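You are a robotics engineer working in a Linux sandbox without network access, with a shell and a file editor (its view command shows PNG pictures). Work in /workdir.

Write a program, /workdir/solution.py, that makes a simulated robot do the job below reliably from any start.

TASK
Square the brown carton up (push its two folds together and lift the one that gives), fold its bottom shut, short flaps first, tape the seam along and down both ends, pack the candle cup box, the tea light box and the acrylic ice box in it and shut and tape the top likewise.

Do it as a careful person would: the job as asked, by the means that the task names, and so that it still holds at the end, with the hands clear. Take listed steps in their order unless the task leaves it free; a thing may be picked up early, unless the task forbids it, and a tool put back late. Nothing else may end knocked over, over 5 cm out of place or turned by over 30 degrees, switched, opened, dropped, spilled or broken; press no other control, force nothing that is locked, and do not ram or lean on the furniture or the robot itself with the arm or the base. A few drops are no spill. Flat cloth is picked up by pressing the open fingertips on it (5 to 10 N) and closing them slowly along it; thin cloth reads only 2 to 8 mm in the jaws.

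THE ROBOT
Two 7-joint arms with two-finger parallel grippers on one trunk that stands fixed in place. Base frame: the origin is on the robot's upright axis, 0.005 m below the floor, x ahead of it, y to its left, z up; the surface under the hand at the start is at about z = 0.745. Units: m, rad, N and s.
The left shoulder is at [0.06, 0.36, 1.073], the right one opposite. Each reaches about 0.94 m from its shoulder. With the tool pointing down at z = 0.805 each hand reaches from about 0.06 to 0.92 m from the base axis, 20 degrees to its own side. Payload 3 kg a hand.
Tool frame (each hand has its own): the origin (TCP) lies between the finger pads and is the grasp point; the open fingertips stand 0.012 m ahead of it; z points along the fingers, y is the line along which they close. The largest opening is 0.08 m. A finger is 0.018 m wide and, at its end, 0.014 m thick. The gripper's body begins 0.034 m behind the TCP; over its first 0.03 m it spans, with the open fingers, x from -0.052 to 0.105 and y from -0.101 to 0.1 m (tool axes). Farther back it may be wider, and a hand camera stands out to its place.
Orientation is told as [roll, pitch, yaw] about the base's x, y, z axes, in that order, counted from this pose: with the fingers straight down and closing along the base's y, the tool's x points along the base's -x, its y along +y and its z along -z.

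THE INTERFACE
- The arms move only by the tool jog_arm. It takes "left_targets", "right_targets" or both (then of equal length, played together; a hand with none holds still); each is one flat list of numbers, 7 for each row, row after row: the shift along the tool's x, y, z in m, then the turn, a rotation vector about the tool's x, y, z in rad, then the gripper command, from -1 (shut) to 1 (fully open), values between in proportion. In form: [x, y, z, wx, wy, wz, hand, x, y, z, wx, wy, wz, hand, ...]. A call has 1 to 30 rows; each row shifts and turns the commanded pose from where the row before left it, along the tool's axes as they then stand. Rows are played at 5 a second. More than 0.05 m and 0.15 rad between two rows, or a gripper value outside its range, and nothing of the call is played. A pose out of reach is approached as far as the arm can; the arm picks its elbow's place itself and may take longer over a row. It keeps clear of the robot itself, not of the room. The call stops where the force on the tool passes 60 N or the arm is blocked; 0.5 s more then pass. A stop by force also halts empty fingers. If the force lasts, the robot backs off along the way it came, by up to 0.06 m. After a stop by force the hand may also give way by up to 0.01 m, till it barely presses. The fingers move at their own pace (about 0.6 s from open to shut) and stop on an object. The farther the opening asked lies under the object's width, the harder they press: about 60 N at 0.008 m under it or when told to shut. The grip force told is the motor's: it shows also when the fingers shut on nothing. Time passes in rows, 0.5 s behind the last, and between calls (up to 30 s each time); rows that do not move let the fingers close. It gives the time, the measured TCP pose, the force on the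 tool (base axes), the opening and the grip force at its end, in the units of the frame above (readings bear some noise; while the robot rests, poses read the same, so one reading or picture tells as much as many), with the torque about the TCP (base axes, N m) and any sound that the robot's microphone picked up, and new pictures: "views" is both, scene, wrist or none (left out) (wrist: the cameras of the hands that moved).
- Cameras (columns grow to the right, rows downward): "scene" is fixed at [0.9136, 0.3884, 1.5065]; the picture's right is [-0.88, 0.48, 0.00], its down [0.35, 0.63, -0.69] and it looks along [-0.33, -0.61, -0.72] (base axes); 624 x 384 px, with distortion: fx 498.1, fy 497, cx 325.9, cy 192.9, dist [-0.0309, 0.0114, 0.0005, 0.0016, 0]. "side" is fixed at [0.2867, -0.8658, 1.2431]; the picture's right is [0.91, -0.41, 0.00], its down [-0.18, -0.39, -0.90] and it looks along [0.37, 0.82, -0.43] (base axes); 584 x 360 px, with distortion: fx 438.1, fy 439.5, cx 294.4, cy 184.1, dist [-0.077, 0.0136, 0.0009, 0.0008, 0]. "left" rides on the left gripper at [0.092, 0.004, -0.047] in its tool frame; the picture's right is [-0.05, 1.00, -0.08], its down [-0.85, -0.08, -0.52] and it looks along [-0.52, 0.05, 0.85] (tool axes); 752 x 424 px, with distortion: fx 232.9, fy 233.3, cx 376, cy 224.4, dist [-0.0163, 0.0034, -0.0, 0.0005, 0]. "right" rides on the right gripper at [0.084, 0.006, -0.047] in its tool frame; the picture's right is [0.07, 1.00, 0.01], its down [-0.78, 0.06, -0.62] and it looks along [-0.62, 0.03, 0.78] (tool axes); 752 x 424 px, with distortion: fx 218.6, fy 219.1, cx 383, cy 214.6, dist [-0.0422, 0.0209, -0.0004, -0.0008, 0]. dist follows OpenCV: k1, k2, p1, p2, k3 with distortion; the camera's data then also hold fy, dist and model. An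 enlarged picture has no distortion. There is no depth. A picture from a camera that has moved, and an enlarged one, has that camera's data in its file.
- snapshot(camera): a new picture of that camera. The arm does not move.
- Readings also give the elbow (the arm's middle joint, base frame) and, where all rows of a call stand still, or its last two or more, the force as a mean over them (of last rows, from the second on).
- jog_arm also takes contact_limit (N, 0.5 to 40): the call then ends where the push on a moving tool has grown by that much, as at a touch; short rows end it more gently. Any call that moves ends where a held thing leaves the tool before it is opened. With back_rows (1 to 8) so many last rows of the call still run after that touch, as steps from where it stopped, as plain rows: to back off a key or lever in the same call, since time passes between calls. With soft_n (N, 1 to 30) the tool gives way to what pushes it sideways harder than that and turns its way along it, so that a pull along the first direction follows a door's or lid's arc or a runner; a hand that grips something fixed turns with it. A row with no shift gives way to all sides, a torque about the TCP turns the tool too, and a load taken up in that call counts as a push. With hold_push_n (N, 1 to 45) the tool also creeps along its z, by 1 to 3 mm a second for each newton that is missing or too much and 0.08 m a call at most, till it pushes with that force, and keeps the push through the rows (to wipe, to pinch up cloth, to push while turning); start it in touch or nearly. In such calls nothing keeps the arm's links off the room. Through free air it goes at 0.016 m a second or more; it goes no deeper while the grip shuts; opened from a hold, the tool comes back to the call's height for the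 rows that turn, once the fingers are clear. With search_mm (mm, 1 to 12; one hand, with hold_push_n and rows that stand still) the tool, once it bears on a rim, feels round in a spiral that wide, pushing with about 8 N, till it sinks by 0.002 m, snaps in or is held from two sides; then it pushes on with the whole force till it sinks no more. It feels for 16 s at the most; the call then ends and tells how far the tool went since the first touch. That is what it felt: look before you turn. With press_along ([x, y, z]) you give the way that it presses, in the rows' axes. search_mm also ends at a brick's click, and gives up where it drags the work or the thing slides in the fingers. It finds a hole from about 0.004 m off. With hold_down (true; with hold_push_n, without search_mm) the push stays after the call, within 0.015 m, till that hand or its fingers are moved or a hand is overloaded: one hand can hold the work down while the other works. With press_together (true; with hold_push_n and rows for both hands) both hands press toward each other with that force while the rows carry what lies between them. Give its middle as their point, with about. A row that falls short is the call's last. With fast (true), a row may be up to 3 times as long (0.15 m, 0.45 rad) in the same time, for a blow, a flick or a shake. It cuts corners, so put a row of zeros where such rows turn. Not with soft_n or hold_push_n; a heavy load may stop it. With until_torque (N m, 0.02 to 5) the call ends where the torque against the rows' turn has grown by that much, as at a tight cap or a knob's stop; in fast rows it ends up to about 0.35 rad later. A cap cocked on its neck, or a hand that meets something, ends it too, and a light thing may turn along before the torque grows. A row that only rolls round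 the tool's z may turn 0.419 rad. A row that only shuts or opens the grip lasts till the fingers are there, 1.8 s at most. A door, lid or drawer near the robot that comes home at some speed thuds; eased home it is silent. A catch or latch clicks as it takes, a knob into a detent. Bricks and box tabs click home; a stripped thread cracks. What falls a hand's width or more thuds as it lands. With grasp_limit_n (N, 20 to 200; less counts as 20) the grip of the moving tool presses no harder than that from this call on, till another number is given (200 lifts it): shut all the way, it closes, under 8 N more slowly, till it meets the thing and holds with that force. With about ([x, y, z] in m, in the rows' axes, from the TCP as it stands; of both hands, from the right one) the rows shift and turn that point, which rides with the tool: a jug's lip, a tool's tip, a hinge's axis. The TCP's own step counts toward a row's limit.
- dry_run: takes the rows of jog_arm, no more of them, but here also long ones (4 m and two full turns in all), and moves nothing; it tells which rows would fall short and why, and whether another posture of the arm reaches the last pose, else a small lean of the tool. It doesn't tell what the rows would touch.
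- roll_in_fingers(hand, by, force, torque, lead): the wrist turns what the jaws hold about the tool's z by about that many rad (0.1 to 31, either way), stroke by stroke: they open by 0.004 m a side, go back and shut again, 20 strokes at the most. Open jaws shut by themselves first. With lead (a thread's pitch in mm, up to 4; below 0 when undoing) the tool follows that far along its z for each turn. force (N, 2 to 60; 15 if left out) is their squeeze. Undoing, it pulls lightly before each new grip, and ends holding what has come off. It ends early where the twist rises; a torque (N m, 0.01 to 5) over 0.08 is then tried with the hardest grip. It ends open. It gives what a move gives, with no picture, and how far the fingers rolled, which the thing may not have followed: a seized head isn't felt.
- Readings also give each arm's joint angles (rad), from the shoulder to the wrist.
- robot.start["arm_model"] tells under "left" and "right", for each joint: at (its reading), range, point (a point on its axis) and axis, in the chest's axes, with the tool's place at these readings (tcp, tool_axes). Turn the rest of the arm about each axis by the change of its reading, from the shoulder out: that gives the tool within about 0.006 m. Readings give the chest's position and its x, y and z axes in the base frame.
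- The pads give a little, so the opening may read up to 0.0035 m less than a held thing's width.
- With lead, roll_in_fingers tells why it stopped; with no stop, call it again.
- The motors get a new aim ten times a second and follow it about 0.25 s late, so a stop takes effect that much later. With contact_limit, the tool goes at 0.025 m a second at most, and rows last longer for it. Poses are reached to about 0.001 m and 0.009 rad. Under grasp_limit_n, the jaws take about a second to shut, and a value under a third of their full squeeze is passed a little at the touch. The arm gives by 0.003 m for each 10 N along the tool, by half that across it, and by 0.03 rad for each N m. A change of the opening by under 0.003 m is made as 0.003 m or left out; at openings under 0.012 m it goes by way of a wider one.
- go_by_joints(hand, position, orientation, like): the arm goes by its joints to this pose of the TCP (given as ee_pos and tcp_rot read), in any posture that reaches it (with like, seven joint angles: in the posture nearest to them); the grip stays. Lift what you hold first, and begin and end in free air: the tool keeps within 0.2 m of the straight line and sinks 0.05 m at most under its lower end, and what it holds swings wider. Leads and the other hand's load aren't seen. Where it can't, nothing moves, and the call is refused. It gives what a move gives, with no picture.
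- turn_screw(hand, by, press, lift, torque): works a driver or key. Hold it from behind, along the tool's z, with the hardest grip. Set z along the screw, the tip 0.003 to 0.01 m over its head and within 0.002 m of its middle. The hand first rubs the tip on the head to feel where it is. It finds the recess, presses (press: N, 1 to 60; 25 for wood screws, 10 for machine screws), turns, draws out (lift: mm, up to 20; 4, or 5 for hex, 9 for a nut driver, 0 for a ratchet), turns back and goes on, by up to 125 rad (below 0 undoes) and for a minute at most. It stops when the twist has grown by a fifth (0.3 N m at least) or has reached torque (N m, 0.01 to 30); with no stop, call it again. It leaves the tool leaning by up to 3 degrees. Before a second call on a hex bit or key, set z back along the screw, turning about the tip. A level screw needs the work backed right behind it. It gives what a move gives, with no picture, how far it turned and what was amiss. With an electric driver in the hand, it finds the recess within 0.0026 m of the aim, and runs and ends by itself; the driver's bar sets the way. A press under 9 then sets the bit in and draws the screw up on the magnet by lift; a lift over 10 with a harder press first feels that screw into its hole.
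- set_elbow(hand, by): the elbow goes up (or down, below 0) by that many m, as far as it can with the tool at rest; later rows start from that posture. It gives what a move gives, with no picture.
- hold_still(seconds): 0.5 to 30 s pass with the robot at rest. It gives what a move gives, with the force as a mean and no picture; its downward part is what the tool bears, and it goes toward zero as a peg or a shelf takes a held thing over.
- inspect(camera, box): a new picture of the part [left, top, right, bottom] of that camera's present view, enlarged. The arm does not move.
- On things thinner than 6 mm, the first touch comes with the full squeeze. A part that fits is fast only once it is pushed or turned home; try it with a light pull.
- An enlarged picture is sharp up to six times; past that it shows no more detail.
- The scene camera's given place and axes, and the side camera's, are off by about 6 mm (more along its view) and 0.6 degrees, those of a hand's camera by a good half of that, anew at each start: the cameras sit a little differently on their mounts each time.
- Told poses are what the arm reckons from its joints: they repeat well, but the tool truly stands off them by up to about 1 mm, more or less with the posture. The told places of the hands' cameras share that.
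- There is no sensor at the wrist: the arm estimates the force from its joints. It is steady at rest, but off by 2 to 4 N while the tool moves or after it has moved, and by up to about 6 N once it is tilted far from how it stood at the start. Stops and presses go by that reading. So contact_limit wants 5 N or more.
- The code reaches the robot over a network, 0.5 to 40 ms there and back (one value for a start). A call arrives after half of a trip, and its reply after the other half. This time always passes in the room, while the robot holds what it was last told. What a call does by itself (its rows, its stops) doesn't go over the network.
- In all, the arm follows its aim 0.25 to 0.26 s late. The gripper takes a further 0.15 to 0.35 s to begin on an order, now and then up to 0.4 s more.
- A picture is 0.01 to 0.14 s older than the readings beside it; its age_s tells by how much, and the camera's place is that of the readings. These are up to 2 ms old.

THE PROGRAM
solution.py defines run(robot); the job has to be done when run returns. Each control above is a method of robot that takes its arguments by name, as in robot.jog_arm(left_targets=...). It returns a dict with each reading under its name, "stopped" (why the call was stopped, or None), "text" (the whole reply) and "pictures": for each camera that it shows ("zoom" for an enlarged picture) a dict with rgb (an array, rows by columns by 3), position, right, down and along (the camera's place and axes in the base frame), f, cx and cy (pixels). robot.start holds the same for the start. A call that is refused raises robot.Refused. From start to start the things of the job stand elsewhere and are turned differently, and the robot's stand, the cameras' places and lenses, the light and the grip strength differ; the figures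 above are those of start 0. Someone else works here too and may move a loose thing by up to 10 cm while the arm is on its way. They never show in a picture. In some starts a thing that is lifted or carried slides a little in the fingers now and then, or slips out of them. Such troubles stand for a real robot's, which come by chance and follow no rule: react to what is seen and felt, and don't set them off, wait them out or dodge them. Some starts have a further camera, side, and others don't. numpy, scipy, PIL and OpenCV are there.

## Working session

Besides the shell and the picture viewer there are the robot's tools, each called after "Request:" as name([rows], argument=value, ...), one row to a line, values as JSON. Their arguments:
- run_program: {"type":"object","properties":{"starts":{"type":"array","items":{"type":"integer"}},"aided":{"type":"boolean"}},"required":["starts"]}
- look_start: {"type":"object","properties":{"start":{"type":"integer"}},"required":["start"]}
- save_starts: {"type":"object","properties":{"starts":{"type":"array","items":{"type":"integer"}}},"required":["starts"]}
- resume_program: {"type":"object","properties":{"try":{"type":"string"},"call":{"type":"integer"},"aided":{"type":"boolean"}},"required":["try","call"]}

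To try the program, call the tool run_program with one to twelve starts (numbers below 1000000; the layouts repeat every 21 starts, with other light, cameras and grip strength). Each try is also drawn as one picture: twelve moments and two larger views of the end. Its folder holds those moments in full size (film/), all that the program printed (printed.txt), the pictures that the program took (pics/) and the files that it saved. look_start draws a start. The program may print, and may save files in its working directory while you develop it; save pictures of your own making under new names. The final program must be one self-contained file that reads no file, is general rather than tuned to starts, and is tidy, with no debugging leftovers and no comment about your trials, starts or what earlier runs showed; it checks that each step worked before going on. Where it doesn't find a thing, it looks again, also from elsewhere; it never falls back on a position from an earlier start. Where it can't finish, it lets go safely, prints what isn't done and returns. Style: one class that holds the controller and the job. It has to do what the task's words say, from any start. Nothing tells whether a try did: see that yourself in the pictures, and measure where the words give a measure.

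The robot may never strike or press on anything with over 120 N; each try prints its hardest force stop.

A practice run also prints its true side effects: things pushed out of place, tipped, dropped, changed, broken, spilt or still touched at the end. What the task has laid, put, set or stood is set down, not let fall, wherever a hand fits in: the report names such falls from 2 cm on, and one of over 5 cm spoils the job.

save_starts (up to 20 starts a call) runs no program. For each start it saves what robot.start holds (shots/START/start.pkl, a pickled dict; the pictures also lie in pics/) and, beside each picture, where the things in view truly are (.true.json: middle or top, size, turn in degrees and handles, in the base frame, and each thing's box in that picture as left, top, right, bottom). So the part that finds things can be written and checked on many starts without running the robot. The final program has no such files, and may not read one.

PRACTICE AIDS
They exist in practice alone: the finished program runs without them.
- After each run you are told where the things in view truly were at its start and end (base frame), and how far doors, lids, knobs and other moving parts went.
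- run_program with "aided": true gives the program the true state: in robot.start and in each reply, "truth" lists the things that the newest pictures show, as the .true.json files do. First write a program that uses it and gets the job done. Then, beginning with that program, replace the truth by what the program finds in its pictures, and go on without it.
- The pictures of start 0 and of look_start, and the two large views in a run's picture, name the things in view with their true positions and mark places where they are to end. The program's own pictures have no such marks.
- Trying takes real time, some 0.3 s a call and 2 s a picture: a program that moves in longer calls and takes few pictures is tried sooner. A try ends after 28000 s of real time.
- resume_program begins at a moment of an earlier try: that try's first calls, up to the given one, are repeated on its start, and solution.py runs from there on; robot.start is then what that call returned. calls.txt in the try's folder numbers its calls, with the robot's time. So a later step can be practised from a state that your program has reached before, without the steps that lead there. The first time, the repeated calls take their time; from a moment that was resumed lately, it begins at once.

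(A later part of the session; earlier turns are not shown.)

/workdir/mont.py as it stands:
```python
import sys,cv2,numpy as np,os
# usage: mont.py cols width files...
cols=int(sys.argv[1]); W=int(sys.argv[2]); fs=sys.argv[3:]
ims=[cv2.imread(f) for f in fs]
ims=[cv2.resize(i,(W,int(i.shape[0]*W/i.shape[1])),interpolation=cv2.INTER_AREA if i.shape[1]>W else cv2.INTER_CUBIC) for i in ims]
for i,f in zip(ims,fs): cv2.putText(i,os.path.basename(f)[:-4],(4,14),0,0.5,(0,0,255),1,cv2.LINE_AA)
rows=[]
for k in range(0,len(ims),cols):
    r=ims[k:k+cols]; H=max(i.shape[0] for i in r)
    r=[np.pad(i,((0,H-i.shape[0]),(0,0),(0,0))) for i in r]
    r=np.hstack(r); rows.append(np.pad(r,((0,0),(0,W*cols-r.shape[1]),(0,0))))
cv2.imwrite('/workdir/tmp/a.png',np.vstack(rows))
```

Request:
run_program(starts=[188,199,200,201,202,203,204,206,207,208,209,215])

```text
start 188: the program ran to its end; ended at 974 s after 225 calls; force stops 0; side effects: none; picture: runs/143_start188/film.png
truly, at the start (base frame, m): brown carton middle [0.649, -0.272, 0.749], turned -33.0 degrees; candle cup box middle [0.785, -0.097, 0.768], turned 63.0 degrees; brown carton inside top [0.625, -0.309, 0.818], turned -33.0 degrees; tea light box middle [0.602, 0.026, 0.766], turned -42.0 degrees; acrylic ice box middle [0.423, -0.028, 0.767], turned 81.0 degrees; brown carton left bottom flap middle [0.582, -0.324, 0.755], turned to 0.0 degrees (shut 90.0, open 0.0); brown carton front bottom flap middle [0.603, -0.343, 0.749], turned to 0.0 degrees (shut 90.0, open 0.0); brown carton left wall middle [0.626, -0.257, 0.755], turned to 2.0 degrees (shut 90.0, open 0.0); brown carton back bottom flap middle [0.715, -0.417, 0.758], turned to 0.0 degrees (shut 90.0, open 0.0); brown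 carton left top flap middle [0.671, -0.189, 0.755], turned to 0.0 degrees (shut 90.0, open 0.0); brown carton right bottom flap middle [0.741, -0.429, 0.751], turned to -0.0 degrees (shut 90.0, open 0.0); brown carton front top flap middle [0.696, -0.201, 0.749], turned to 0.0 degrees (shut 90.0, open 0.0); brown carton back wall middle [0.762, -0.346, 0.758], turned to 178.0 degrees (shut 90.0, open 0.0)
truly, at the end (base frame, m): brown carton middle [0.306, 0.363, 0.061], turned 156.0 degrees; candle cup box middle [0.755, 0.124, 0.768], turned 32.0 degrees; tea light box middle [0.799, -0.112, 0.766], turned -42.0 degrees; acrylic ice box middle [0.782, -0.628, 0.767], turned 21.0 degrees
truly, parts that move: brown carton left bottom flap turns from 90 (shut) to 0 (open) degrees: 0 at the start, -4.4 to 27.5 on the way, -4.4 at the end; brown carton front bottom flap turns from 90 (shut) to 0 (open) degrees: 0 at the start, -18.9 to 0.1 on the way, -6.2 at the end; brown carton left wall turns from 90 (shut) to 0 (open) degrees: 2 at the start, 2 to 86.3 on the way, 30.3 at the end; brown carton back bottom flap turns from 90 (shut) to 0 (open) degrees: 0 at the start, -32.3 to 0 on the way, -13.9 at the end; brown carton left top flap turns from 90 (shut) to 0 (open) degrees: 0 at the start, -1.5 to 0 on the way, -1 at the end; brown carton right bottom flap turns from 90 (shut) to 0 (open) degrees: -0 at the start, -39.1 to -0 on the way, -1.2 at the end; brown carton front top flap turns from 90 (shut) to 0 (open) degrees: 0 at the start, -8.3 to 4.4 on the way, -0.8 at the end; brown carton back wall turns from 90 (shut) to 0 (open) degrees: 178 at the start, 93.7 to 178 on the way, 149.7 at the end
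Trouble: stopped in row 2 (left hand): the held thing left the tool; the commanded pose is now the measured one
Trouble: a flap is not in the fingers
Trouble: a flap is not in the fingers
Trouble: a flap is not in the fingers
Trouble: a flap is not in the fingers
Trouble: a pose was out of reach
Trouble: a flap is not in the fingers
Trouble: the carton is not to be seen
Trouble: the carton is not to be seen
Trouble: the carton is not to be seen
Stopped (the carton is not to be seen). Not done: squaring the carton up, and all that follows it.

start 199: the program ran to its end; ended at 1437 s after 529 calls; force stops 0; side effects: none; picture: runs/143_start199/film.png
truly, at the start (base frame, m): brown carton middle [0.656, 0.088, 0.733], turned 64.0 degrees; candle cup box middle [0.524, 0.375, 0.752], turned -117.0 degrees; brown carton inside top [0.696, 0.068, 0.802], turned 64.0 degrees; tea light box middle [0.417, 0.244, 0.75], turned -151.0 degrees; acrylic ice box middle [0.386, 0.137, 0.751], turned -33.0 degrees; brown carton back top flap middle [0.639, 0.247, 0.742], turned to 0.0 degrees (shut 90.0, open 0.0); brown carton right top flap middle [0.655, 0.27, 0.735], turned to -0.0 degrees (shut 90.0, open 0.0); brown carton back wall middle [0.716, 0.209, 0.742], turned to 178.0 degrees (shut 90.0, open 0.0); brown carton front top flap middle [0.58, 0.125, 0.733], turned to 0.0 degrees (shut 90.0, open 0.0); brown carton left bottom flap middle [0.717, 0.027, 0.739], turned to 0.0 degrees (shut 90.0, open 0.0); brown carton left wall middle [0.644, 0.063, 0.739], turned to 2.0 degrees (shut 90.0, open 0.0); brown carton left top flap middle [0.571, 0.099, 0.739], turned to 0.0 degrees (shut 90.0, open 0.0); brown carton front bottom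 flap middle [0.733, 0.05, 0.733], turned to 0.0 degrees (shut 90.0, open 0.0); brown carton back bottom flap middle [0.792, 0.172, 0.742], turned to 0.0 degrees (shut 90.0, open 0.0); leaflet middle [0.924, 0.389, 0.864], turned -19.0 degrees
truly, at the end (base frame, m): brown carton middle [0.482, 0.227, 0.784], turned 11.0 degrees; candle cup box middle [0.535, 0.164, 0.759], turned 102.0 degrees; brown carton inside top [0.495, 0.159, 0.739], turned 11.0 degrees; tea light box middle [0.459, 0.15, 0.757], turned 103.0 degrees; acrylic ice box middle [0.521, 0.162, 0.8], turned -79.0 degrees; brown carton front top flap middle [0.488, 0.193, 0.834], turned to 90.4 degrees (shut 90.0, open 0.0); brown carton right top flap middle [0.557, 0.17, 0.83], turned to 90.0 degrees (shut 90.0, open 0.0); brown carton left top flap middle [0.434, 0.147, 0.83], turned to 90.0 degrees (shut 90.0, open 0.0)
truly, parts that move: brown carton back top flap turns from 90 (shut) to 0 (open) degrees: 0 at the start, -54.1 to 90.3 on the way, 90.3 at the end; brown carton right top flap turns from 90 (shut) to 0 (open) degrees: -0 at the start, -54.3 to 94.5 on the way, 90 at the end; brown carton back wall turns from 90 (shut) to 0 (open) degrees: 178 at the start, 45 to 178 on the way, 90.3 at the end; brown carton front top flap turns from 90 (shut) to 0 (open) degrees: 0 at the start, -53.6 to 90.4 on the way, 90.4 at the end; brown carton left bottom flap turns from 90 (shut) to 0 (open) degrees: 0 at the start, -24.2 to 115.6 on the way, 89.7 at the end; brown carton left wall turns from 90 (shut) to 0 (open) degrees: 2 at the start, 2 to 135 on the way, 89.7 at the end; brown carton left top flap turns from 90 (shut) to 0 (open) degrees: 0 at the start, -54.3 to 91 on the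 way, 90 at the end; brown carton front bottom flap turns from 90 (shut) to 0 (open) degrees: 0 at the start, -1.3 to 90.3 on the way, 90 at the end
The carton is packed, shut and taped.

start 200: the program ran to its end; ended at 1308 s after 491 calls; force stops 0; side effects: none; picture: runs/143_start200/film.png
truly, at the start (base frame, m): brown carton middle [0.671, -0.113, 0.742], turned -52.0 degrees; candle cup box middle [0.545, 0.049, 0.761], turned 116.0 degrees; brown carton inside top [0.636, -0.141, 0.811], turned -52.0 degrees; tea light box middle [0.427, 0.02, 0.759], turned -131.0 degrees; acrylic ice box middle [0.681, 0.115, 0.76], turned -74.0 degrees; brown carton left bottom flap middle [0.591, -0.142, 0.748], turned to 0.0 degrees (shut 90.0, open 0.0); brown carton front bottom flap middle [0.605, -0.166, 0.742], turned to 0.0 degrees (shut 90.0, open 0.0); brown carton left top flap middle [0.718, -0.041, 0.748], turned to 0.0 degrees (shut 90.0, open 0.0); brown carton back bottom flap middle [0.689, -0.272, 0.751], turned to 0.0 degrees (shut 90.0, open 0.0); brown carton left wall middle [0.654, -0.092, 0.748], turned to 2.0 degrees (shut 90.0, open 0.0); leaflet middle [0.976, 0.159, 0.873], turned -50.0 degrees; brown carton front top flap middle [0.738, -0.061, 0.742], turned to 0.0 degrees (shut 90.0, open 0.0); brown carton right bottom flap middle [0.709, -0.291, 0.744], turned to -0.0 degrees (shut 90.0, open 0.0); brown carton back wall middle [0.755, -0.219, 0.751], turned to 178.0 degrees (shut 90.0, open 0.0); brown carton right wall middle [0.773, -0.241, 0.744], turned to 2.0 degrees (shut 90.0, open 0.0)
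truly, at the end (base frame, m): brown carton middle [0.563, -0.087, 0.793], turned -179.0 degrees; candle cup box middle [0.603, -0.019, 0.768], turned -88.0 degrees; brown carton inside top [0.563, -0.018, 0.748], turned -179.0 degrees; tea light box middle [0.522, -0.021, 0.766], turned -90.0 degrees; acrylic ice box middle [0.586, -0.019, 0.809], turned -89.0 degrees; door lever middle [0.803, 0.75, 1.021], turned to -0.0 degrees (shut 0.0, open 40.0)
truly, parts that move: brown carton left bottom flap turns from 90 (shut) to 0 (open) degrees: 0 at the start, -24.2 to 115.7 on the way, 89.7 at the end; brown carton front bottom flap turns from 90 (shut) to 0 (open) degrees: 0 at the start, -0.4 to 90.4 on the way, 90 at the end; brown carton left top flap turns from 90 (shut) to 0 (open) degrees: 0 at the start, -54 to 93.2 on the way, 89.8 at the end; brown carton back bottom flap turns from 90 (shut) to 0 (open) degrees: 0 at the start, -17.9 to 90.3 on the way, 90 at the end; brown carton left wall turns from 90 (shut) to 0 (open) degrees: 2 at the start, 2 to 134.6 on the way, 89.7 at the end; brown carton front top flap turns from 90 (shut) to 0 (open) degrees: 0 at the start, -53.7 to 90 on the way, 90 at the end; brown carton right bottom flap turns from 90 (shut) to 0 (open) degrees: -0 at the start, -26.3 to 115.7 on the way, 89.7 at the end; brown carton back wall turns from 90 (shut) to 0 (open) degrees: 178 at the start, 45.4 to 178 on the way, 90.3 at the end
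The carton is packed, shut and taped.

start 201: the program ran to its end; ended at 1385 s after 522 calls; force stops 0; side effects: none; picture: runs/143_start201/film.png
truly, at the start (base frame, m): brown carton middle [0.694, -0.22, 0.746], turned -44.0 degrees; candle cup box middle [0.433, -0.109, 0.765], turned 149.0 degrees; brown carton inside top [0.663, -0.252, 0.815], turned -44.0 degrees; tea light box middle [0.492, 0.027, 0.763], turned 38.0 degrees; acrylic ice box middle [0.564, -0.039, 0.764], turned -26.0 degrees; brown carton left bottom flap middle [0.618, -0.259, 0.752], turned to 0.0 degrees (shut 90.0, open 0.0); brown carton front bottom flap middle [0.635, -0.281, 0.746], turned to 0.0 degrees (shut 90.0, open 0.0); brown carton left wall middle [0.674, -0.201, 0.752], turned to 2.0 degrees (shut 90.0, open 0.0); brown carton left top flap middle [0.731, -0.143, 0.752], turned to 0.0 degrees (shut 90.0, open 0.0); brown carton back bottom flap middle [0.731, -0.375, 0.755], turned to 0.0 degrees (shut 90.0, open 0.0); brown carton front top flap middle [0.754, -0.159, 0.746], turned to 0.0 degrees (shut 90.0, open 0.0); leaflet middle [1.016, 0.042, 0.877], turned -66.0 degrees; brown carton right bottom flap middle [0.753, -0.392, 0.748], turned to -0.0 degrees (shut 90.0, open 0.0); brown carton back wall middle [0.791, -0.314, 0.755], turned to 178.0 degrees (shut 90.0, open 0.0)
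truly, at the end (base frame, m): brown carton middle [0.595, -0.1, 0.797], turned -179.0 degrees; candle cup box middle [0.63, -0.032, 0.772], turned 92.0 degrees; brown carton inside top [0.594, -0.031, 0.752], turned -179.0 degrees; tea light box middle [0.558, -0.035, 0.77], turned -91.0 degrees; acrylic ice box middle [0.622, -0.028, 0.813], turned -88.0 degrees; door lever middle [0.812, 0.642, 1.025], turned to -0.0 degrees (shut 0.0, open 40.0); door middle [0.647, 0.879, 1.003], turned to 0.0 degrees (shut 0.0, open 100.0)
truly, parts that move: brown carton left bottom flap turns from 90 (shut) to 0 (open) degrees: 0 at the start, -27.2 to 115.9 on the way, 89.7 at the end; brown carton front bottom flap turns from 90 (shut) to 0 (open) degrees: 0 at the start, -0.3 to 90.4 on the way, 90 at the end; brown carton left wall turns from 90 (shut) to 0 (open) degrees: 2 at the start, 2 to 135 on the way, 89.8 at the end; brown carton left top flap turns from 90 (shut) to 0 (open) degrees: 0 at the start, -54.4 to 90.5 on the way, 89.8 at the end; brown carton back bottom flap turns from 90 (shut) to 0 (open) degrees: 0 at the start, -28.6 to 90.3 on the way, 90 at the end; brown carton front top flap turns from 90 (shut) to 0 (open) degrees: 0 at the start, -53.6 to 90 on the way, 90 at the end; brown carton right bottom flap turns from 90 (shut) to 0 (open) degrees: -0 at the start, -23.4 to 115.6 on the way, 89.7 at the end; brown carton back wall turns from 90 (shut) to 0 (open) degrees: 178 at the start, 45 to 178 on the way, 90.2 at the end
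The carton is packed, shut and taped.

start 202: the program ran to its end; ended at 1404 s after 530 calls; force stops 0; side effects: none; picture: runs/143_start202/film.png
truly, at the start (base frame, m): brown carton middle [0.564, -0.093, 0.742], turned -14.0 degrees; candle cup box middle [0.702, 0.075, 0.762], turned 83.0 degrees; brown carton inside top [0.553, -0.136, 0.812], turned -14.0 degrees; tea light box middle [0.631, 0.121, 0.76], turned -104.0 degrees; acrylic ice box middle [0.487, 0.17, 0.761], turned 55.0 degrees; red tape gun middle [0.541, -0.353, 0.77], turned 57.0 degrees; brown carton back bottom flap middle [0.674, -0.208, 0.751], turned to 0.0 degrees (shut 90.0, open 0.0); brown carton left top flap middle [0.557, -0.007, 0.749], turned to 0.0 degrees (shut 90.0, open 0.0); brown carton front top flap middle [0.585, -0.01, 0.742], turned to 0.0 degrees (shut 90.0, open 0.0); brown carton front bottom flap middle [0.543, -0.175, 0.742], turned to 0.0 degrees (shut 90.0, open 0.0); brown carton back wall middle [0.695, -0.126, 0.751], turned to 178.0 degrees (shut 90.0, open 0.0); brown carton left bottom flap middle [0.518, -0.165, 0.749], turned to 0.0 degrees (shut 90.0, open 0.0); brown carton back top flap middle [0.716, -0.043, 0.751], turned to 0.0 degrees (shut 90.0, open 0.0); brown carton right top flap middle [0.742, -0.054, 0.745], turned to -0.0 degrees (shut 90.0, open 0.0); brown carton left wall middle [0.537, -0.086, 0.749], turned to 2.0 degrees (shut 90.0, open 0.0); leaflet middle [0.971, -0.206, 0.873], turned -108.0 degrees
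truly, at the end (base frame, m): brown carton middle [0.613, -0.086, 0.793], turned -180.0 degrees; candle cup box middle [0.648, -0.024, 0.769], turned -86.0 degrees; brown carton inside top [0.612, -0.017, 0.748], turned -180.0 degrees; tea light box middle [0.573, -0.024, 0.767], turned 89.0 degrees; acrylic ice box middle [0.636, -0.024, 0.81], turned -89.0 degrees; red tape gun middle [0.542, -0.353, 0.77], turned 57.0 degrees
truly, parts that move: brown carton back bottom flap turns from 90 (shut) to 0 (open) degrees: 0 at the start, -27.2 to 90.3 on the way, 90 at the end; brown carton left top flap turns from 90 (shut) to 0 (open) degrees: 0 at the start, -53.6 to 90.8 on the way, 89.8 at the end; brown carton front top flap turns from 90 (shut) to 0 (open) degrees: 0 at the start, -53 to 90 on the way, 90 at the end; brown carton front bottom flap turns from 90 (shut) to 0 (open) degrees: 0 at the start, -0.7 to 90.4 on the way, 90 at the end; brown carton back wall turns from 90 (shut) to 0 (open) degrees: 178 at the start, 45.1 to 178 on the way, 92.8 at the end; brown carton left bottom flap turns from 90 (shut) to 0 (open) degrees: 0 at the start, -27.6 to 115.2 on the way, 89.7 at the end; brown carton back top flap turns from 90 (shut) to 0 (open) degrees: 0 at the start, -55.2 to 90.1 on the way, 90.1 at the end; brown carton right top flap turns from 90 (shut) to 0 (open) degrees: -0 at the start, -56.9 to 91.8 on the way, 89.8 at the end
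The carton is packed, shut and taped.

start 203: the program ran to its end; ended at 1299 s after 499 calls; force stops 0; side effects: none; picture: runs/143_start203/film.png
truly, at the start (base frame, m): brown carton middle [0.459, -0.099, 0.744], turned -120.0 degrees; candle cup box middle [0.45, 0.085, 0.764], turned 69.0 degrees; brown carton inside top [0.42, -0.077, 0.814], turned -120.0 degrees; tea light box middle [0.356, 0.135, 0.762], turned -171.0 degrees; acrylic ice box middle [0.643, 0.102, 0.763], turned -143.0 degrees; leaflet middle [0.835, -0.234, 0.875], turned -74.0 degrees; brown carton left top flap middle [0.543, -0.117, 0.751], turned to 0.0 degrees (shut 90.0, open 0.0); brown carton front top flap middle [0.532, -0.142, 0.744], turned to 0.0 degrees (shut 90.0, open 0.0); brown carton back top flap middle [0.464, -0.259, 0.753], turned to 0.0 degrees (shut 90.0, open 0.0); brown carton right top flap middle [0.446, -0.281, 0.747], turned to -0.0 degrees (shut 90.0, open 0.0); brown carton left wall middle [0.473, -0.076, 0.751], turned to 2.0 degrees (shut 90.0, open 0.0); red tape gun middle [0.474, -0.435, 0.772], turned 13.0 degrees; brown carton back wall middle [0.39, -0.216, 0.753], turned to 178.0 degrees (shut 90.0, open 0.0); brown carton right wall middle [0.376, -0.24, 0.747], turned to 2.0 degrees (shut 90.0, open 0.0); brown carton left bottom flap middle [0.403, -0.034, 0.751], turned to 0.0 degrees (shut 90.0, open 0.0); brown carton front bottom flap middle [0.385, -0.056, 0.744], turned to 0.0 degrees (shut 90.0, open 0.0)
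truly, at the end (base frame, m): brown carton middle [0.497, -0.006, 0.795], turned -170.0 degrees; candle cup box middle [0.525, 0.066, 0.771], turned 100.0 degrees; brown carton inside top [0.485, 0.062, 0.75], turned -170.0 degrees; tea light box middle [0.446, 0.053, 0.769], turned 102.0 degrees; acrylic ice box middle [0.509, 0.06, 0.812], turned 99.0 degrees; red tape gun middle [0.468, -0.438, 0.772], turned 13.0 degrees
truly, parts that move: brown carton left top flap turns from 90 (shut) to 0 (open) degrees: 0 at the start, -54.5 to 91.2 on the way, 90 at the end; brown carton front top flap turns from 90 (shut) to 0 (open) degrees: 0 at the start, -54.1 to 90.3 on the way, 90.3 at the end; brown carton back top flap turns from 90 (shut) to 0 (open) degrees: 0 at the start, -54.5 to 90.4 on the way, 90.3 at the end; brown carton right top flap turns from 90 (shut) to 0 (open) degrees: -0 at the start, -54.5 to 92.8 on the way, 90 at the end; brown carton left wall turns from 90 (shut) to 0 (open) degrees: 2 at the start, 2 to 135 on the way, 89.8 at the end; brown carton back wall turns from 90 (shut) to 0 (open) degrees: 178 at the start, 45 to 178 on the way, 90.2 at the end; brown carton right wall turns from 90 (shut) to 0 (open) degrees: 2 at the start, 2 to 135 on the way, 89.8 at the end; brown carton left bottom flap turns from 90 (shut) to 0 (open) degrees: 0 at the start, -24.6 to 118.6 on the way, 89.7 at the end
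The carton is packed, shut and taped.

start 204: the program ran to its end; ended at 1485 s after 567 calls; force stops 0; side effects: none; picture: runs/143_start204/film.png
truly, at the start (base frame, m): brown carton middle [0.671, -0.304, 0.746], turned -30.0 degrees; candle cup box middle [0.533, -0.148, 0.765], turned 15.0 degrees; brown carton inside top [0.649, -0.342, 0.815], turned -30.0 degrees; tea light box middle [0.604, 0.04, 0.763], turned -58.0 degrees; acrylic ice box middle [0.772, -0.041, 0.764], turned 49.0 degrees; brown carton left bottom flap middle [0.607, -0.36, 0.752], turned to 0.0 degrees (shut 90.0, open 0.0); brown carton front bottom flap middle [0.629, -0.377, 0.746], turned to 0.0 degrees (shut 90.0, open 0.0); brown carton left top flap middle [0.688, -0.22, 0.752], turned to 0.0 degrees (shut 90.0, open 0.0); brown carton left wall middle [0.647, -0.29, 0.752], turned to 2.0 degrees (shut 90.0, open 0.0); brown carton front top flap middle [0.714, -0.23, 0.746], turned to 0.0 degrees (shut 90.0, open 0.0); brown carton back bottom flap middle [0.746, -0.445, 0.755], turned to 0.0 degrees (shut 90.0, open 0.0); leaflet middle [0.999, 0.024, 0.877], turned -52.0 degrees; brown carton back wall middle [0.788, -0.371, 0.755], turned to 178.0 degrees (shut 90.0, open 0.0); brown carton back top flap middle [0.831, -0.298, 0.755], turned to 0.0 degrees (shut 90.0, open 0.0)
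truly, at the end (base frame, m): brown carton middle [0.597, -0.137, 0.797], turned -180.0 degrees; candle cup box middle [0.635, -0.075, 0.772], turned 91.0 degrees; brown carton inside top [0.596, -0.067, 0.752], turned -180.0 degrees; tea light box middle [0.556, -0.073, 0.77], turned -88.0 degrees; acrylic ice box middle [0.618, -0.066, 0.813], turned -89.0 degrees; door middle [0.687, 0.851, 1.003], turned to 0.0 degrees (shut 0.0, open 100.0)
truly, parts that move: brown carton left bottom flap turns from 90 (shut) to 0 (open) degrees: 0 at the start, -23.9 to 112.3 on the way, 89.7 at the end; brown carton front bottom flap turns from 90 (shut) to 0 (open) degrees: 0 at the start, -0.3 to 90.4 on the way, 90 at the end; brown carton left top flap turns from 90 (shut) to 0 (open) degrees: 0 at the start, -54.3 to 89.7 on the way, 89.7 at the end; brown carton left wall turns from 90 (shut) to 0 (open) degrees: 2 at the start, 2 to 134.4 on the way, 87.1 at the end; brown carton front top flap turns from 90 (shut) to 0 (open) degrees: 0 at the start, -53.1 to 90 on the way, 90 at the end; brown carton back bottom flap turns from 90 (shut) to 0 (open) degrees: 0 at the start, -26.8 to 90.3 on the way, 90 at the end; brown carton back wall turns from 90 (shut) to 0 (open) degrees: 178 at the start, 45.6 to 178 on the way, 92.9 at the end; brown carton back top flap turns from 90 (shut) to 0 (open) degrees: 0 at the start, -55.5 to 90.1 on the way, 90.1 at the end
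The carton is packed, shut and taped.

start 206: the program ran to its end; ended at 1443 s after 536 calls; force stops 0; side effects: none; picture: runs/143_start206/film.png
truly, at the start (base frame, m): brown carton middle [0.54, -0.17, 0.732], turned -156.0 degrees; candle cup box middle [0.588, 0.131, 0.752], turned -18.0 degrees; brown carton inside top [0.522, -0.129, 0.802], turned -156.0 degrees; tea light box middle [0.403, 0.076, 0.75], turned 114.0 degrees; acrylic ice box middle [0.646, 0.024, 0.751], turned 23.0 degrees; red tape gun middle [0.491, -0.492, 0.76], turned 53.0 degrees; brown carton front top flap middle [0.574, -0.248, 0.732], turned to 0.0 degrees (shut 90.0, open 0.0); brown carton left top flap middle [0.598, -0.233, 0.739], turned to 0.0 degrees (shut 90.0, open 0.0); brown carton back top flap middle [0.45, -0.302, 0.741], turned to 0.0 degrees (shut 90.0, open 0.0); brown carton right top flap middle [0.424, -0.309, 0.735], turned to -0.0 degrees (shut 90.0, open 0.0); leaflet middle [0.832, -0.344, 0.863], turned -99.0 degrees; brown carton left wall middle [0.565, -0.159, 0.739], turned to 2.0 degrees (shut 90.0, open 0.0); brown carton back wall middle [0.416, -0.224, 0.741], turned to 178.0 degrees (shut 90.0, open 0.0); brown carton right wall middle [0.391, -0.235, 0.735], turned to 2.0 degrees (shut 90.0, open 0.0); brown carton left bottom flap middle [0.532, -0.084, 0.739], turned to 0.0 degrees (shut 90.0, open 0.0); brown carton front bottom flap middle [0.506, -0.092, 0.732], turned to 0.0 degrees (shut 90.0, open 0.0)
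truly, at the end (base frame, m): brown carton middle [0.559, 0.087, 0.783], turned 0.0 degrees; candle cup box middle [0.605, 0.019, 0.759], turned 91.0 degrees; brown carton inside top [0.56, 0.018, 0.738], turned 0.0 degrees; tea light box middle [0.525, 0.013, 0.757], turned 92.0 degrees; acrylic ice box middle [0.587, 0.009, 0.8], turned -89.0 degrees; red tape gun middle [0.492, -0.493, 0.76], turned 54.0 degrees
truly, parts that move: brown carton front top flap turns from 90 (shut) to 0 (open) degrees: 0 at the start, -53.8 to 90.4 on the way, 90.4 at the end; brown carton left top flap turns from 90 (shut) to 0 (open) degrees: 0 at the start, -54.6 to 94.6 on the way, 90 at the end; brown carton back top flap turns from 90 (shut) to 0 (open) degrees: 0 at the start, -54.5 to 90.3 on the way, 90.2 at the end; brown carton right top flap turns from 90 (shut) to 0 (open) degrees: -0 at the start, -53.9 to 92.9 on the way, 90 at the end; brown carton left wall turns from 90 (shut) to 0 (open) degrees: 2 at the start, 2 to 133.6 on the way, 88.4 at the end; brown carton back wall turns from 90 (shut) to 0 (open) degrees: 178 at the start, 46.4 to 178 on the way, 91.6 at the end; brown carton right wall turns from 90 (shut) to 0 (open) degrees: 2 at the start, 2 to 133.6 on the way, 88.4 at the end; brown carton left bottom flap turns from 90 (shut) to 0 (open) degrees: 0 at the start, -25.6 to 115.8 on the way, 89.7 at the end
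Trouble: the carton has been moved
The carton is packed, shut and taped.

start 207: the program ran to its end; ended at 1320 s after 495 calls; force stops 0; side effects: none; picture: runs/143_start207/film.png
truly, at the start (base frame, m): brown carton middle [0.468, -0.132, 0.737], turned -101.0 degrees; candle cup box middle [0.475, 0.135, 0.756], turned -91.0 degrees; brown carton inside top [0.424, -0.123, 0.806], turned -101.0 degrees; tea light box middle [0.348, 0.121, 0.754], turned 72.0 degrees; acrylic ice box middle [0.615, 0.145, 0.755], turned 53.0 degrees; brown carton back top flap middle [0.526, -0.28, 0.745], turned to 0.0 degrees (shut 90.0, open 0.0); red tape gun middle [0.46, -0.459, 0.764], turned 28.0 degrees; brown carton back wall middle [0.442, -0.264, 0.745], turned to 178.0 degrees (shut 90.0, open 0.0); leaflet middle [0.818, -0.153, 0.868], turned -88.0 degrees; brown carton right wall middle [0.437, -0.291, 0.739], turned to 2.0 degrees (shut 90.0, open 0.0); brown carton front top flap middle [0.552, -0.148, 0.737], turned to 0.0 degrees (shut 90.0, open 0.0); brown carton left top flap middle [0.553, -0.12, 0.743], turned to 0.0 degrees (shut 90.0, open 0.0); brown carton left wall middle [0.473, -0.105, 0.743], turned to 2.0 degrees (shut 90.0, open 0.0); brown carton left bottom flap middle [0.394, -0.089, 0.743], turned to 0.0 degrees (shut 90.0, open 0.0); brown carton front bottom flap middle [0.385, -0.116, 0.737], turned to 0.0 degrees (shut 90.0, open 0.0); brown carton back bottom flap middle [0.359, -0.248, 0.745], turned to 0.0 degrees (shut 90.0, open 0.0)
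truly, at the end (base frame, m): brown carton middle [0.479, 0.011, 0.787], turned -170.0 degrees; candle cup box middle [0.507, 0.087, 0.763], turned -79.0 degrees; brown carton inside top [0.467, 0.08, 0.743], turned -170.0 degrees; tea light box middle [0.425, 0.069, 0.761], turned -80.0 degrees; acrylic ice box middle [0.49, 0.083, 0.804], turned -78.0 degrees; red tape gun middle [0.452, -0.465, 0.764], turned 27.0 degrees
truly, parts that move: brown carton back top flap turns from 90 (shut) to 0 (open) degrees: 0 at the start, -53.4 to 90.4 on the way, 90.4 at the end; brown carton back wall turns from 90 (shut) to 0 (open) degrees: 178 at the start, 45 to 178 on the way, 90.5 at the end; brown carton right wall turns from 90 (shut) to 0 (open) degrees: 2 at the start, 2 to 135 on the way, 89.5 at the end; brown carton front top flap turns from 90 (shut) to 0 (open) degrees: 0 at the start, -53.2 to 90.2 on the way, 90.2 at the end; brown carton left top flap turns from 90 (shut) to 0 (open) degrees: 0 at the start, -53.7 to 95.2 on the way, 90 at the end; brown carton left wall turns from 90 (shut) to 0 (open) degrees: 2 at the start, 2 to 135 on the way, 89.5 at the end; brown carton left bottom flap turns from 90 (shut) to 0 (open) degrees: 0 at the start, -23.9 to 118.2 on the way, 89.7 at the end; brown carton front bottom flap turns from 90 (shut) to 0 (open) degrees: 0 at the start, 0 to 90.4 on the way, 90 at the end
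The carton is packed, shut and taped.

start 208: the program ran to its end; ended at 1326 s after 503 calls; force stops 0; side effects: none; picture: runs/143_start208/film.png
truly, at the start (base frame, m): brown carton middle [0.398, -0.128, 0.735], turned -89.0 degrees; candle cup box middle [0.542, 0.036, 0.754], turned 70.0 degrees; brown carton inside top [0.353, -0.129, 0.804], turned -89.0 degrees; tea light box middle [0.46, 0.14, 0.752], turned -47.0 degrees; acrylic ice box middle [0.694, 0.088, 0.753], turned -102.0 degrees; brown carton back top flap middle [0.486, -0.261, 0.743], turned to 0.0 degrees (shut 90.0, open 0.0); brown carton right top flap middle [0.482, -0.289, 0.737], turned to -0.0 degrees (shut 90.0, open 0.0); brown carton back wall middle [0.4, -0.263, 0.743], turned to 178.0 degrees (shut 90.0, open 0.0); brown carton right wall middle [0.401, -0.291, 0.737], turned to 2.0 degrees (shut 90.0, open 0.0); red tape gun middle [0.479, -0.524, 0.762], turned -55.0 degrees; brown carton right bottom flap middle [0.32, -0.292, 0.737], turned to -0.0 degrees (shut 90.0, open 0.0); brown carton back bottom flap middle [0.315, -0.265, 0.743], turned to 0.0 degrees (shut 90.0, open 0.0); brown carton front top flap middle [0.483, -0.127, 0.735], turned to 0.0 degrees (shut 90.0, open 0.0); leaflet middle [0.794, -0.275, 0.866], turned -107.0 degrees; brown carton left top flap middle [0.478, -0.099, 0.741], turned to 0.0 degrees (shut 90.0, open 0.0); brown carton left wall middle [0.397, -0.101, 0.741], turned to 2.0 degrees (shut 90.0, open 0.0)
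truly, at the end (base frame, m): brown carton middle [0.521, -0.037, 0.785], turned -174.0 degrees; candle cup box middle [0.555, 0.036, 0.761], turned 95.0 degrees; brown carton inside top [0.515, 0.032, 0.741], turned -174.0 degrees; tea light box middle [0.475, 0.027, 0.759], turned 95.0 degrees; acrylic ice box middle [0.537, 0.035, 0.802], turned -84.0 degrees; red tape gun middle [0.478, -0.521, 0.762], turned -56.0 degrees
truly, parts that move: brown carton back top flap turns from 90 (shut) to 0 (open) degrees: 0 at the start, -54 to 90.4 on the way, 90.3 at the end; brown carton right top flap turns from 90 (shut) to 0 (open) degrees: -0 at the start, -57.6 to 91.3 on the way, 90 at the end; brown carton back wall turns from 90 (shut) to 0 (open) degrees: 178 at the start, 45.6 to 178 on the way, 90.2 at the end; brown carton right wall turns from 90 (shut) to 0 (open) degrees: 2 at the start, 2 to 134.4 on the way, 89.8 at the end; brown carton right bottom flap turns from 90 (shut) to 0 (open) degrees: -0 at the start, -26.8 to 114.9 on the way, 89.7 at the end; brown carton back bottom flap turns from 90 (shut) to 0 (open) degrees: 0 at the start, -31.5 to 90.3 on the way, 90 at the end; brown carton front top flap turns from 90 (shut) to 0 (open) degrees: 0 at the start, -53.7 to 90.2 on the way, 90.1 at the end; brown carton left top flap turns from 90 (shut) to 0 (open) degrees: 0 at the start, -55.4 to 93.7 on the way, 90 at the end
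The carton is packed, shut and taped.

start 209: the program ran to its end; ended at 861 s after 311 calls; force stops 0; side effects: carton back bottom is still touched; picture: runs/143_start209/film.png
truly, at the start (base frame, m): brown carton middle [0.649, -0.271, 0.749], turned -33.0 degrees; candle cup box middle [0.785, -0.097, 0.768], turned 63.0 degrees; brown carton inside top [0.625, -0.309, 0.818], turned -33.0 degrees; tea light box middle [0.602, 0.026, 0.766], turned -42.0 degrees; acrylic ice box middle [0.423, -0.028, 0.767], turned 81.0 degrees; brown carton left bottom flap middle [0.582, -0.324, 0.755], turned to 0.0 degrees (shut 90.0, open 0.0); brown carton front bottom flap middle [0.603, -0.343, 0.749], turned to 0.0 degrees (shut 90.0, open 0.0); brown carton left top flap middle [0.671, -0.188, 0.755], turned to 0.0 degrees (shut 90.0, open 0.0); brown carton left wall middle [0.626, -0.256, 0.755], turned to 2.0 degrees (shut 90.0, open 0.0); brown carton front top flap middle [0.696, -0.2, 0.749], turned to 0.0 degrees (shut 90.0, open 0.0); brown carton back bottom flap middle [0.715, -0.417, 0.758], turned to 0.0 degrees (shut 90.0, open 0.0)
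truly, at the end (base frame, m): brown carton middle [0.24, -0.02, 0.569], turned -98.0 degrees; candle cup box middle [0.8, -0.651, 0.768], turned -27.0 degrees; tea light box middle [0.765, 0.131, 0.766], turned 18.0 degrees; acrylic ice box middle [0.798, -0.103, 0.767], turned 141.0 degrees
truly, parts that move: brown carton left bottom flap turns from 90 (shut) to 0 (open) degrees: 0 at the start, -24.1 to 114.5 on the way, 90 at the end; brown carton front bottom flap turns from 90 (shut) to 0 (open) degrees: 0 at the start, 0 to 90.3 on the way, 89 at the end; brown carton left top flap turns from 90 (shut) to 0 (open) degrees: 0 at the start, -1.8 to 0 on the way, -1.4 at the end; brown carton left wall turns from 90 (shut) to 0 (open) degrees: 2 at the start, 2 to 135 on the way, 89.5 at the end; brown carton front top flap turns from 90 (shut) to 0 (open) degrees: 0 at the start, 0 to 2.5 on the way, 1.7 at the end; brown carton back bottom flap turns from 90 (shut) to 0 (open) degrees: 0 at the start, -11.2 to 90.3 on the way, 89 at the end; brown carton back wall turns from 90 (shut) to 0 (open) degrees: 178 at the start, 45 to 178 on the way, 89.8 at the end; brown carton back top flap turns from 90 (shut) to 0 (open) degrees: 0 at the start, -3.7 to 2 on the way, -3.7 at the end
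Trouble: the roller does not meet the carton
Trouble: the carton is not to be seen
Trouble: the carton is not to be seen
Trouble: the carton is not to be seen
Trouble: the carton is not to be seen
Trouble: the carton is not to be seen
Trouble: the carton is not to be seen
Trouble: the carton is not to be seen
Trouble: the carton is not to be seen
Trouble: the carton is not to be seen
Stopped (the carton is not to be seen). Not done: taping the bottom, and all that follows it.

start 215: the program ran to its end; ended at 1438 s after 532 calls; force stops 0; side effects: none; picture: runs/143_start215/film.png
truly, at the start (base frame, m): brown carton middle [0.639, -0.043, 0.751], turned -63.0 degrees; candle cup box middle [0.43, 0.059, 0.77], turned -71.0 degrees; brown carton inside top [0.599, -0.064, 0.82], turned -63.0 degrees; tea light box middle [0.501, 0.238, 0.768], turned 143.0 degrees; acrylic ice box middle [0.615, 0.154, 0.769], turned 2.0 degrees; brown carton back bottom flap middle [0.625, -0.202, 0.76], turned to 0.0 degrees (shut 90.0, open 0.0); brown carton right bottom flap middle [0.641, -0.225, 0.754], turned to -0.0 degrees (shut 90.0, open 0.0); brown carton back wall middle [0.701, -0.163, 0.76], turned to 178.0 degrees (shut 90.0, open 0.0); brown carton front bottom flap middle [0.563, -0.082, 0.751], turned to 0.0 degrees (shut 90.0, open 0.0); brown carton left bottom flap middle [0.554, -0.056, 0.758], turned to 0.0 degrees (shut 90.0, open 0.0); brown carton left wall middle [0.626, -0.019, 0.758], turned to 2.0 degrees (shut 90.0, open 0.0); brown carton back top flap middle [0.776, -0.124, 0.76], turned to 0.0 degrees (shut 90.0, open 0.0); brown carton front top flap middle [0.714, -0.004, 0.751], turned to 0.0 degrees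 (shut 90.0, open 0.0); brown carton left top flap middle [0.698, 0.019, 0.758], turned to 0.0 degrees (shut 90.0, open 0.0); red tape gun middle [0.9, -0.262, 0.778], turned 88.0 degrees
truly, at the end (base frame, m): brown carton middle [0.57, -0.059, 0.802], turned -175.0 degrees; candle cup box middle [0.6, 0.011, 0.778], turned -86.0 degrees; brown carton inside top [0.563, 0.01, 0.757], turned -175.0 degrees; tea light box middle [0.525, 0.002, 0.776], turned -83.0 degrees; acrylic ice box middle [0.585, 0.014, 0.818], turned 95.0 degrees
truly, parts that move: brown carton back bottom flap turns from 90 (shut) to 0 (open) degrees: 0 at the start, -26.6 to 90.3 on the way, 90 at the end; brown carton right bottom flap turns from 90 (shut) to 0 (open) degrees: -0 at the start, -23 to 117.1 on the way, 89.7 at the end; brown carton back wall turns from 90 (shut) to 0 (open) degrees: 178 at the start, 45 to 178 on the way, 91.6 at the end; brown carton front bottom flap turns from 90 (shut) to 0 (open) degrees: 0 at the start, -0.5 to 90.4 on the way, 90 at the end; brown carton left bottom flap turns from 90 (shut) to 0 (open) degrees: 0 at the start, -27.8 to 115.3 on the way, 89.7 at the end; brown carton left wall turns from 90 (shut) to 0 (open) degrees: 2 at the start, 2 to 135 on the way, 88.4 at the end; brown carton back top flap turns from 90 (shut) to 0 (open) degrees: 0 at the start, -55 to 90.1 on the way, 90.1 at the end; brown carton front top flap turns from 90 (shut) to 0 (open) degrees: 0 at the start, -53.7 to 90 on the way, 89.9 at the end
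Trouble: the acrylic ice box has been moved
The carton is packed, shut and taped.
```

```bash
cd /workdir; for s in 188 209; do ls runs/143_start$s/pics/*.png | xargs -n1 basename | sed 's/.png//' | tr '\n' ' '; echo; done
```

```text
000_left 000_right 000_scene 000_side 002_left 002_right 005_left 005_right 007_left 007_right 010_left 010_right 021_right 025_right 033_right 044_left 050_right 057_right 066_right 070_right 077_right 086_left 086_right 090_right 097_left 097_right 101_right 108_left 108_right 110_left 110_right 123_left 123_right 127_right 129_right 137_right 142_left 142_right 146_right 158_left 158_right 161_left 161_right 171_left 171_right 174_left 174_right 183_left 183_right 186_left 186_right 195_left 195_right 198_left 198_right 207_left 207_right 210_left 210_right 213_left 213_right 222_left 222_right 231_left 231_right 234_left 234_right 236_left 236_right 247_left 247_right 250_left 250_right 255_left 255_right 258_left 258_right 263_left 263_right 266_left 266_right 
000_left 000_right 000_scene 000_side 002_left 002_right 005_left 005_right 007_left 007_right 010_left 010_right 021_right 025_right 033_right 044_left 048_left 056_left 067_right 071_right 078_right 086_left 086_right 090_right 098_left 098_right 100_left 100_right 113_left 113_right 118_right 120_right 128_right 131_left 131_right 135_right 147_left 147_right 150_left 150_right 166_left 166_right 169_left 169_right 176_left 176_right 179_left 179_right 194_left 194_right 198_left 207_left 207_right 210_left 210_right 219_left 219_right 223_right 228_right 235_left 240_left 242_left 284_right 293_left 293_right 295_left 295_right 300_left 300_right 302_left 302_right 308_left 308_right 310_left 310_right 315_left 315_right 317_left 317_right 322_left 322_right 324_left 324_right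 330_left 330_right 332_left 332_right 337_left 337_right 339_left 339_right 345_left 345_right 347_left 347_right 352_left 352_right 354_left 354_right 
```

View /workdir/runs/143_start188/film.png

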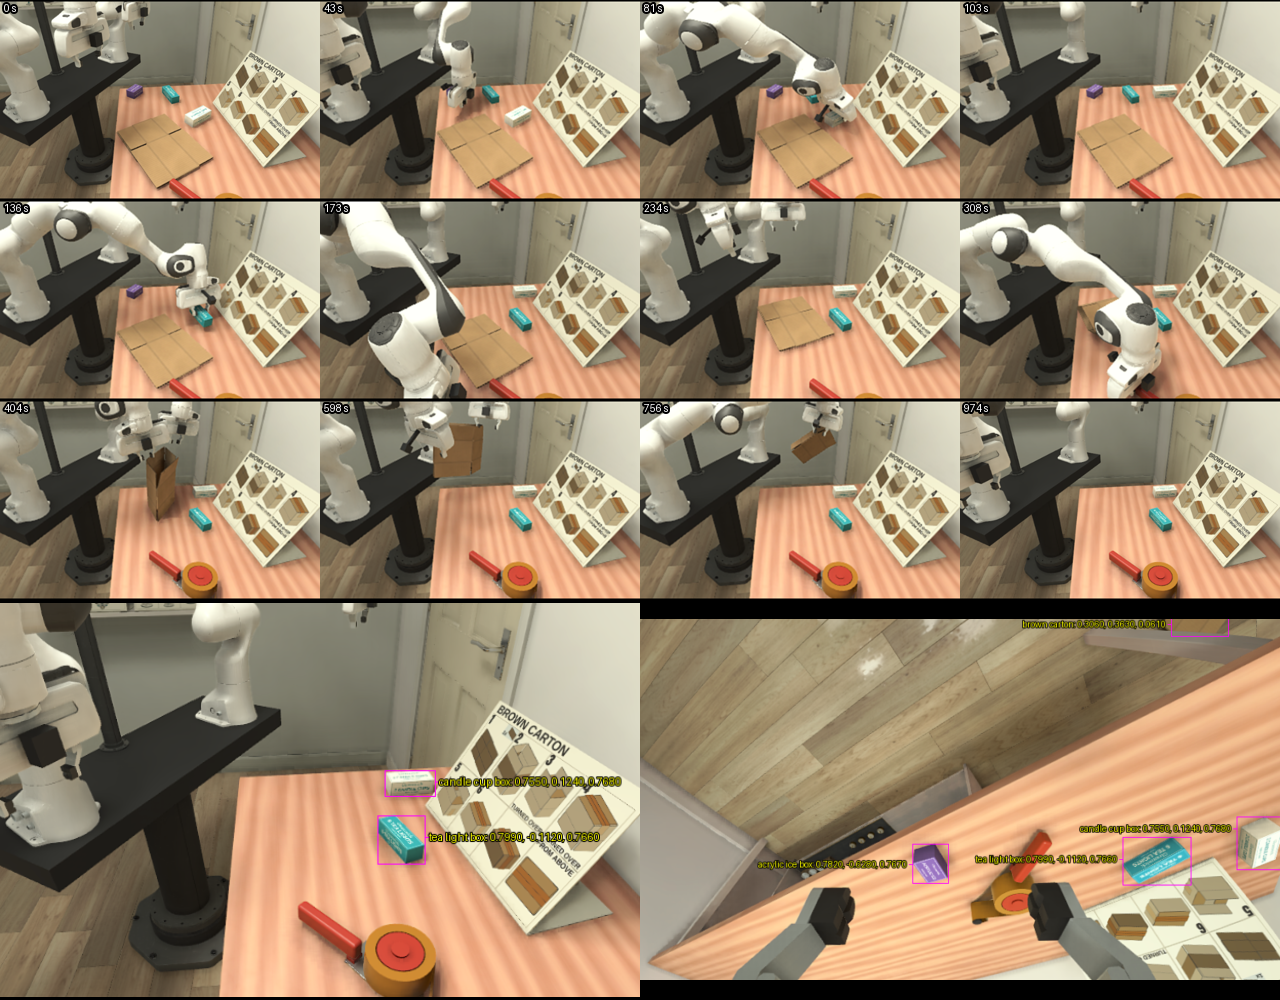

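View /workdir/runs/143_start209/film.png

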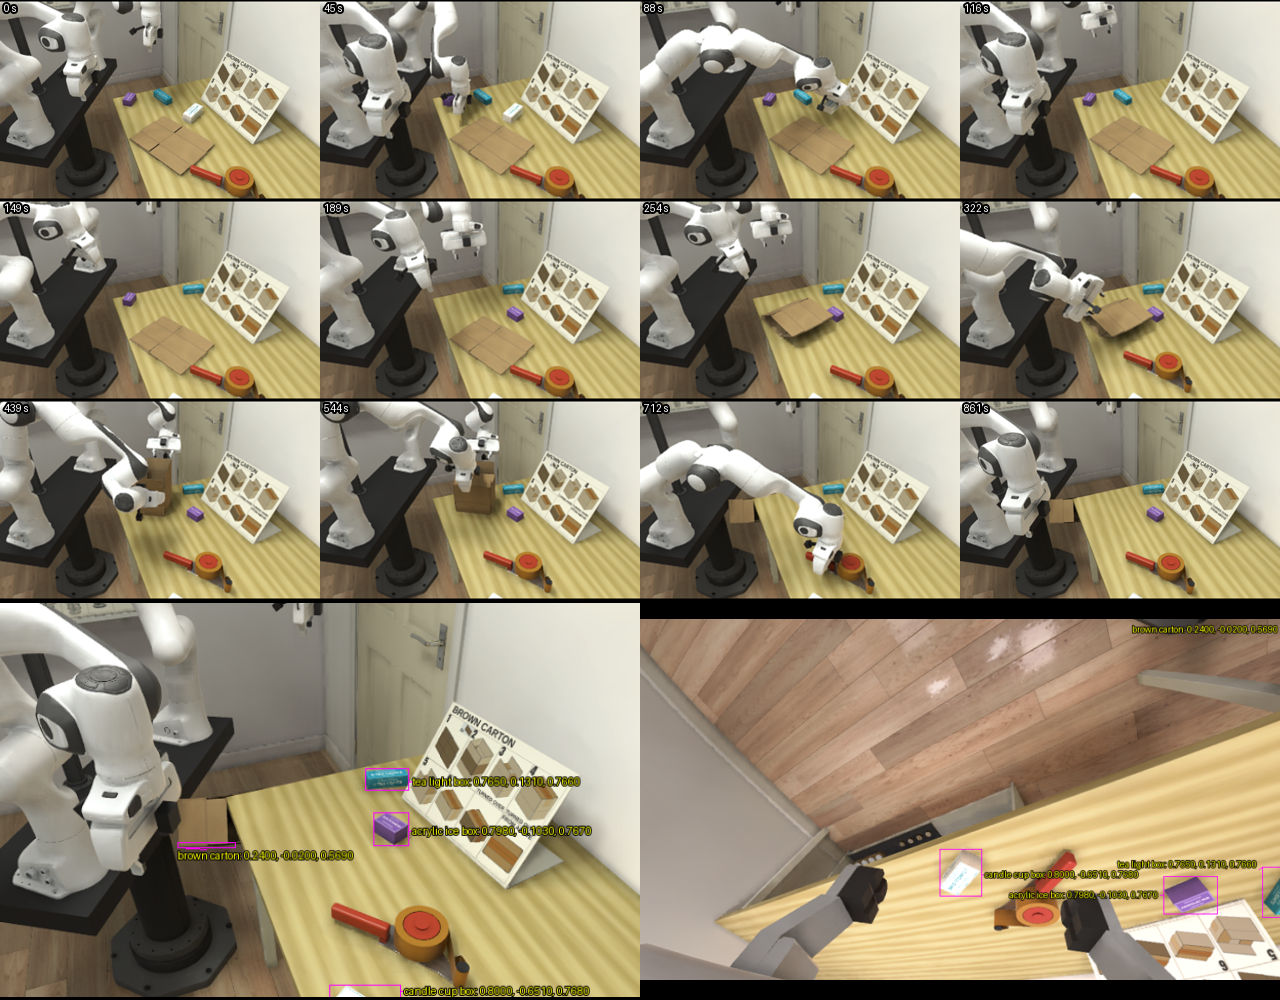

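```bash
cd /workdir && P=/workdir/runs/143_start188/pics; python3 mont.py 4 480 $P/{158,161,171,174,183,186,195,198}_{left,right}.png; cp tmp/a.png tmp/b.png; P=/workdir/runs/143_start209/pics; python3 mont.py 4 480 $P/{219_left,219_right,223_right,228_right,235_left,240_left,242_left,284_right}.png; sed -n '190,255p' runs/143_start209/calls.txt | awk '{printf "%s:%.1f ", $1, $2-p; p=$2}'; echo; sed -n '125,160p' runs/143_start188/calls.txt | awk '{printf "%s:%.1f(%d) ", $1, $2-p, $2; p=$2}'
```

```text
190:593.6 191:2.5 192:1.3 193:6.6 194:3.9 195:1.2 196:5.7 197:3.1 198:1.5 199:5.5 200:1.2 201:2.3 202:1.1 203:2.4 204:1.1 205:0.7 206:1.9 207:1.2 208:1.7 209:1.3 210:1.2 211:1.5 212:1.5 213:1.8 214:1.1 215:1.1 216:1.1 217:1.8 218:1.7 219:1.8 220:1.1 221:3.5 222:3.4 223:2.7 224:2.7 225:2.7 226:2.8 227:1.9 228:1.1 229:0.9 230:6.6 231:0.7 232:1.1 233:1.2 234:1.1 235:1.1 236:1.2 237:1.1 238:1.9 239:1.0 240:4.3 241:5.7 242:1.2 243:1.1 244:3.5 245:1.5 246:1.3 247:1.0 248:3.7 249:3.1 250:1.2 251:3.2 252:1.1 253:2.7 254:0.9 255:3.8 
125:378.0(378) 126:1.1(379) 127:24.4(403) 128:1.2(404) 129:2.6(407) 130:1.2(408) 131:1.9(410) 132:0.7(411) 133:1.1(412) 134:1.9(414) 135:1.0(415) 136:3.5(418) 137:3.1(421) 138:1.2(422) 139:28.6(451) 140:1.1(452) 141:2.8(455) 142:1.2(456) 143:1.5(458) 144:0.8(458) 145:3.6(462) 146:1.1(463) 147:3.7(467) 148:3.2(470) 149:1.1(471) 150:31.2(502) 151:1.1(503) 152:2.7(506) 153:1.2(507) 154:1.5(509) 155:0.7(510) 156:3.2(513) 157:0.9(514) 158:3.8(517) 159:3.1(521) 160:1.1(522) 
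```

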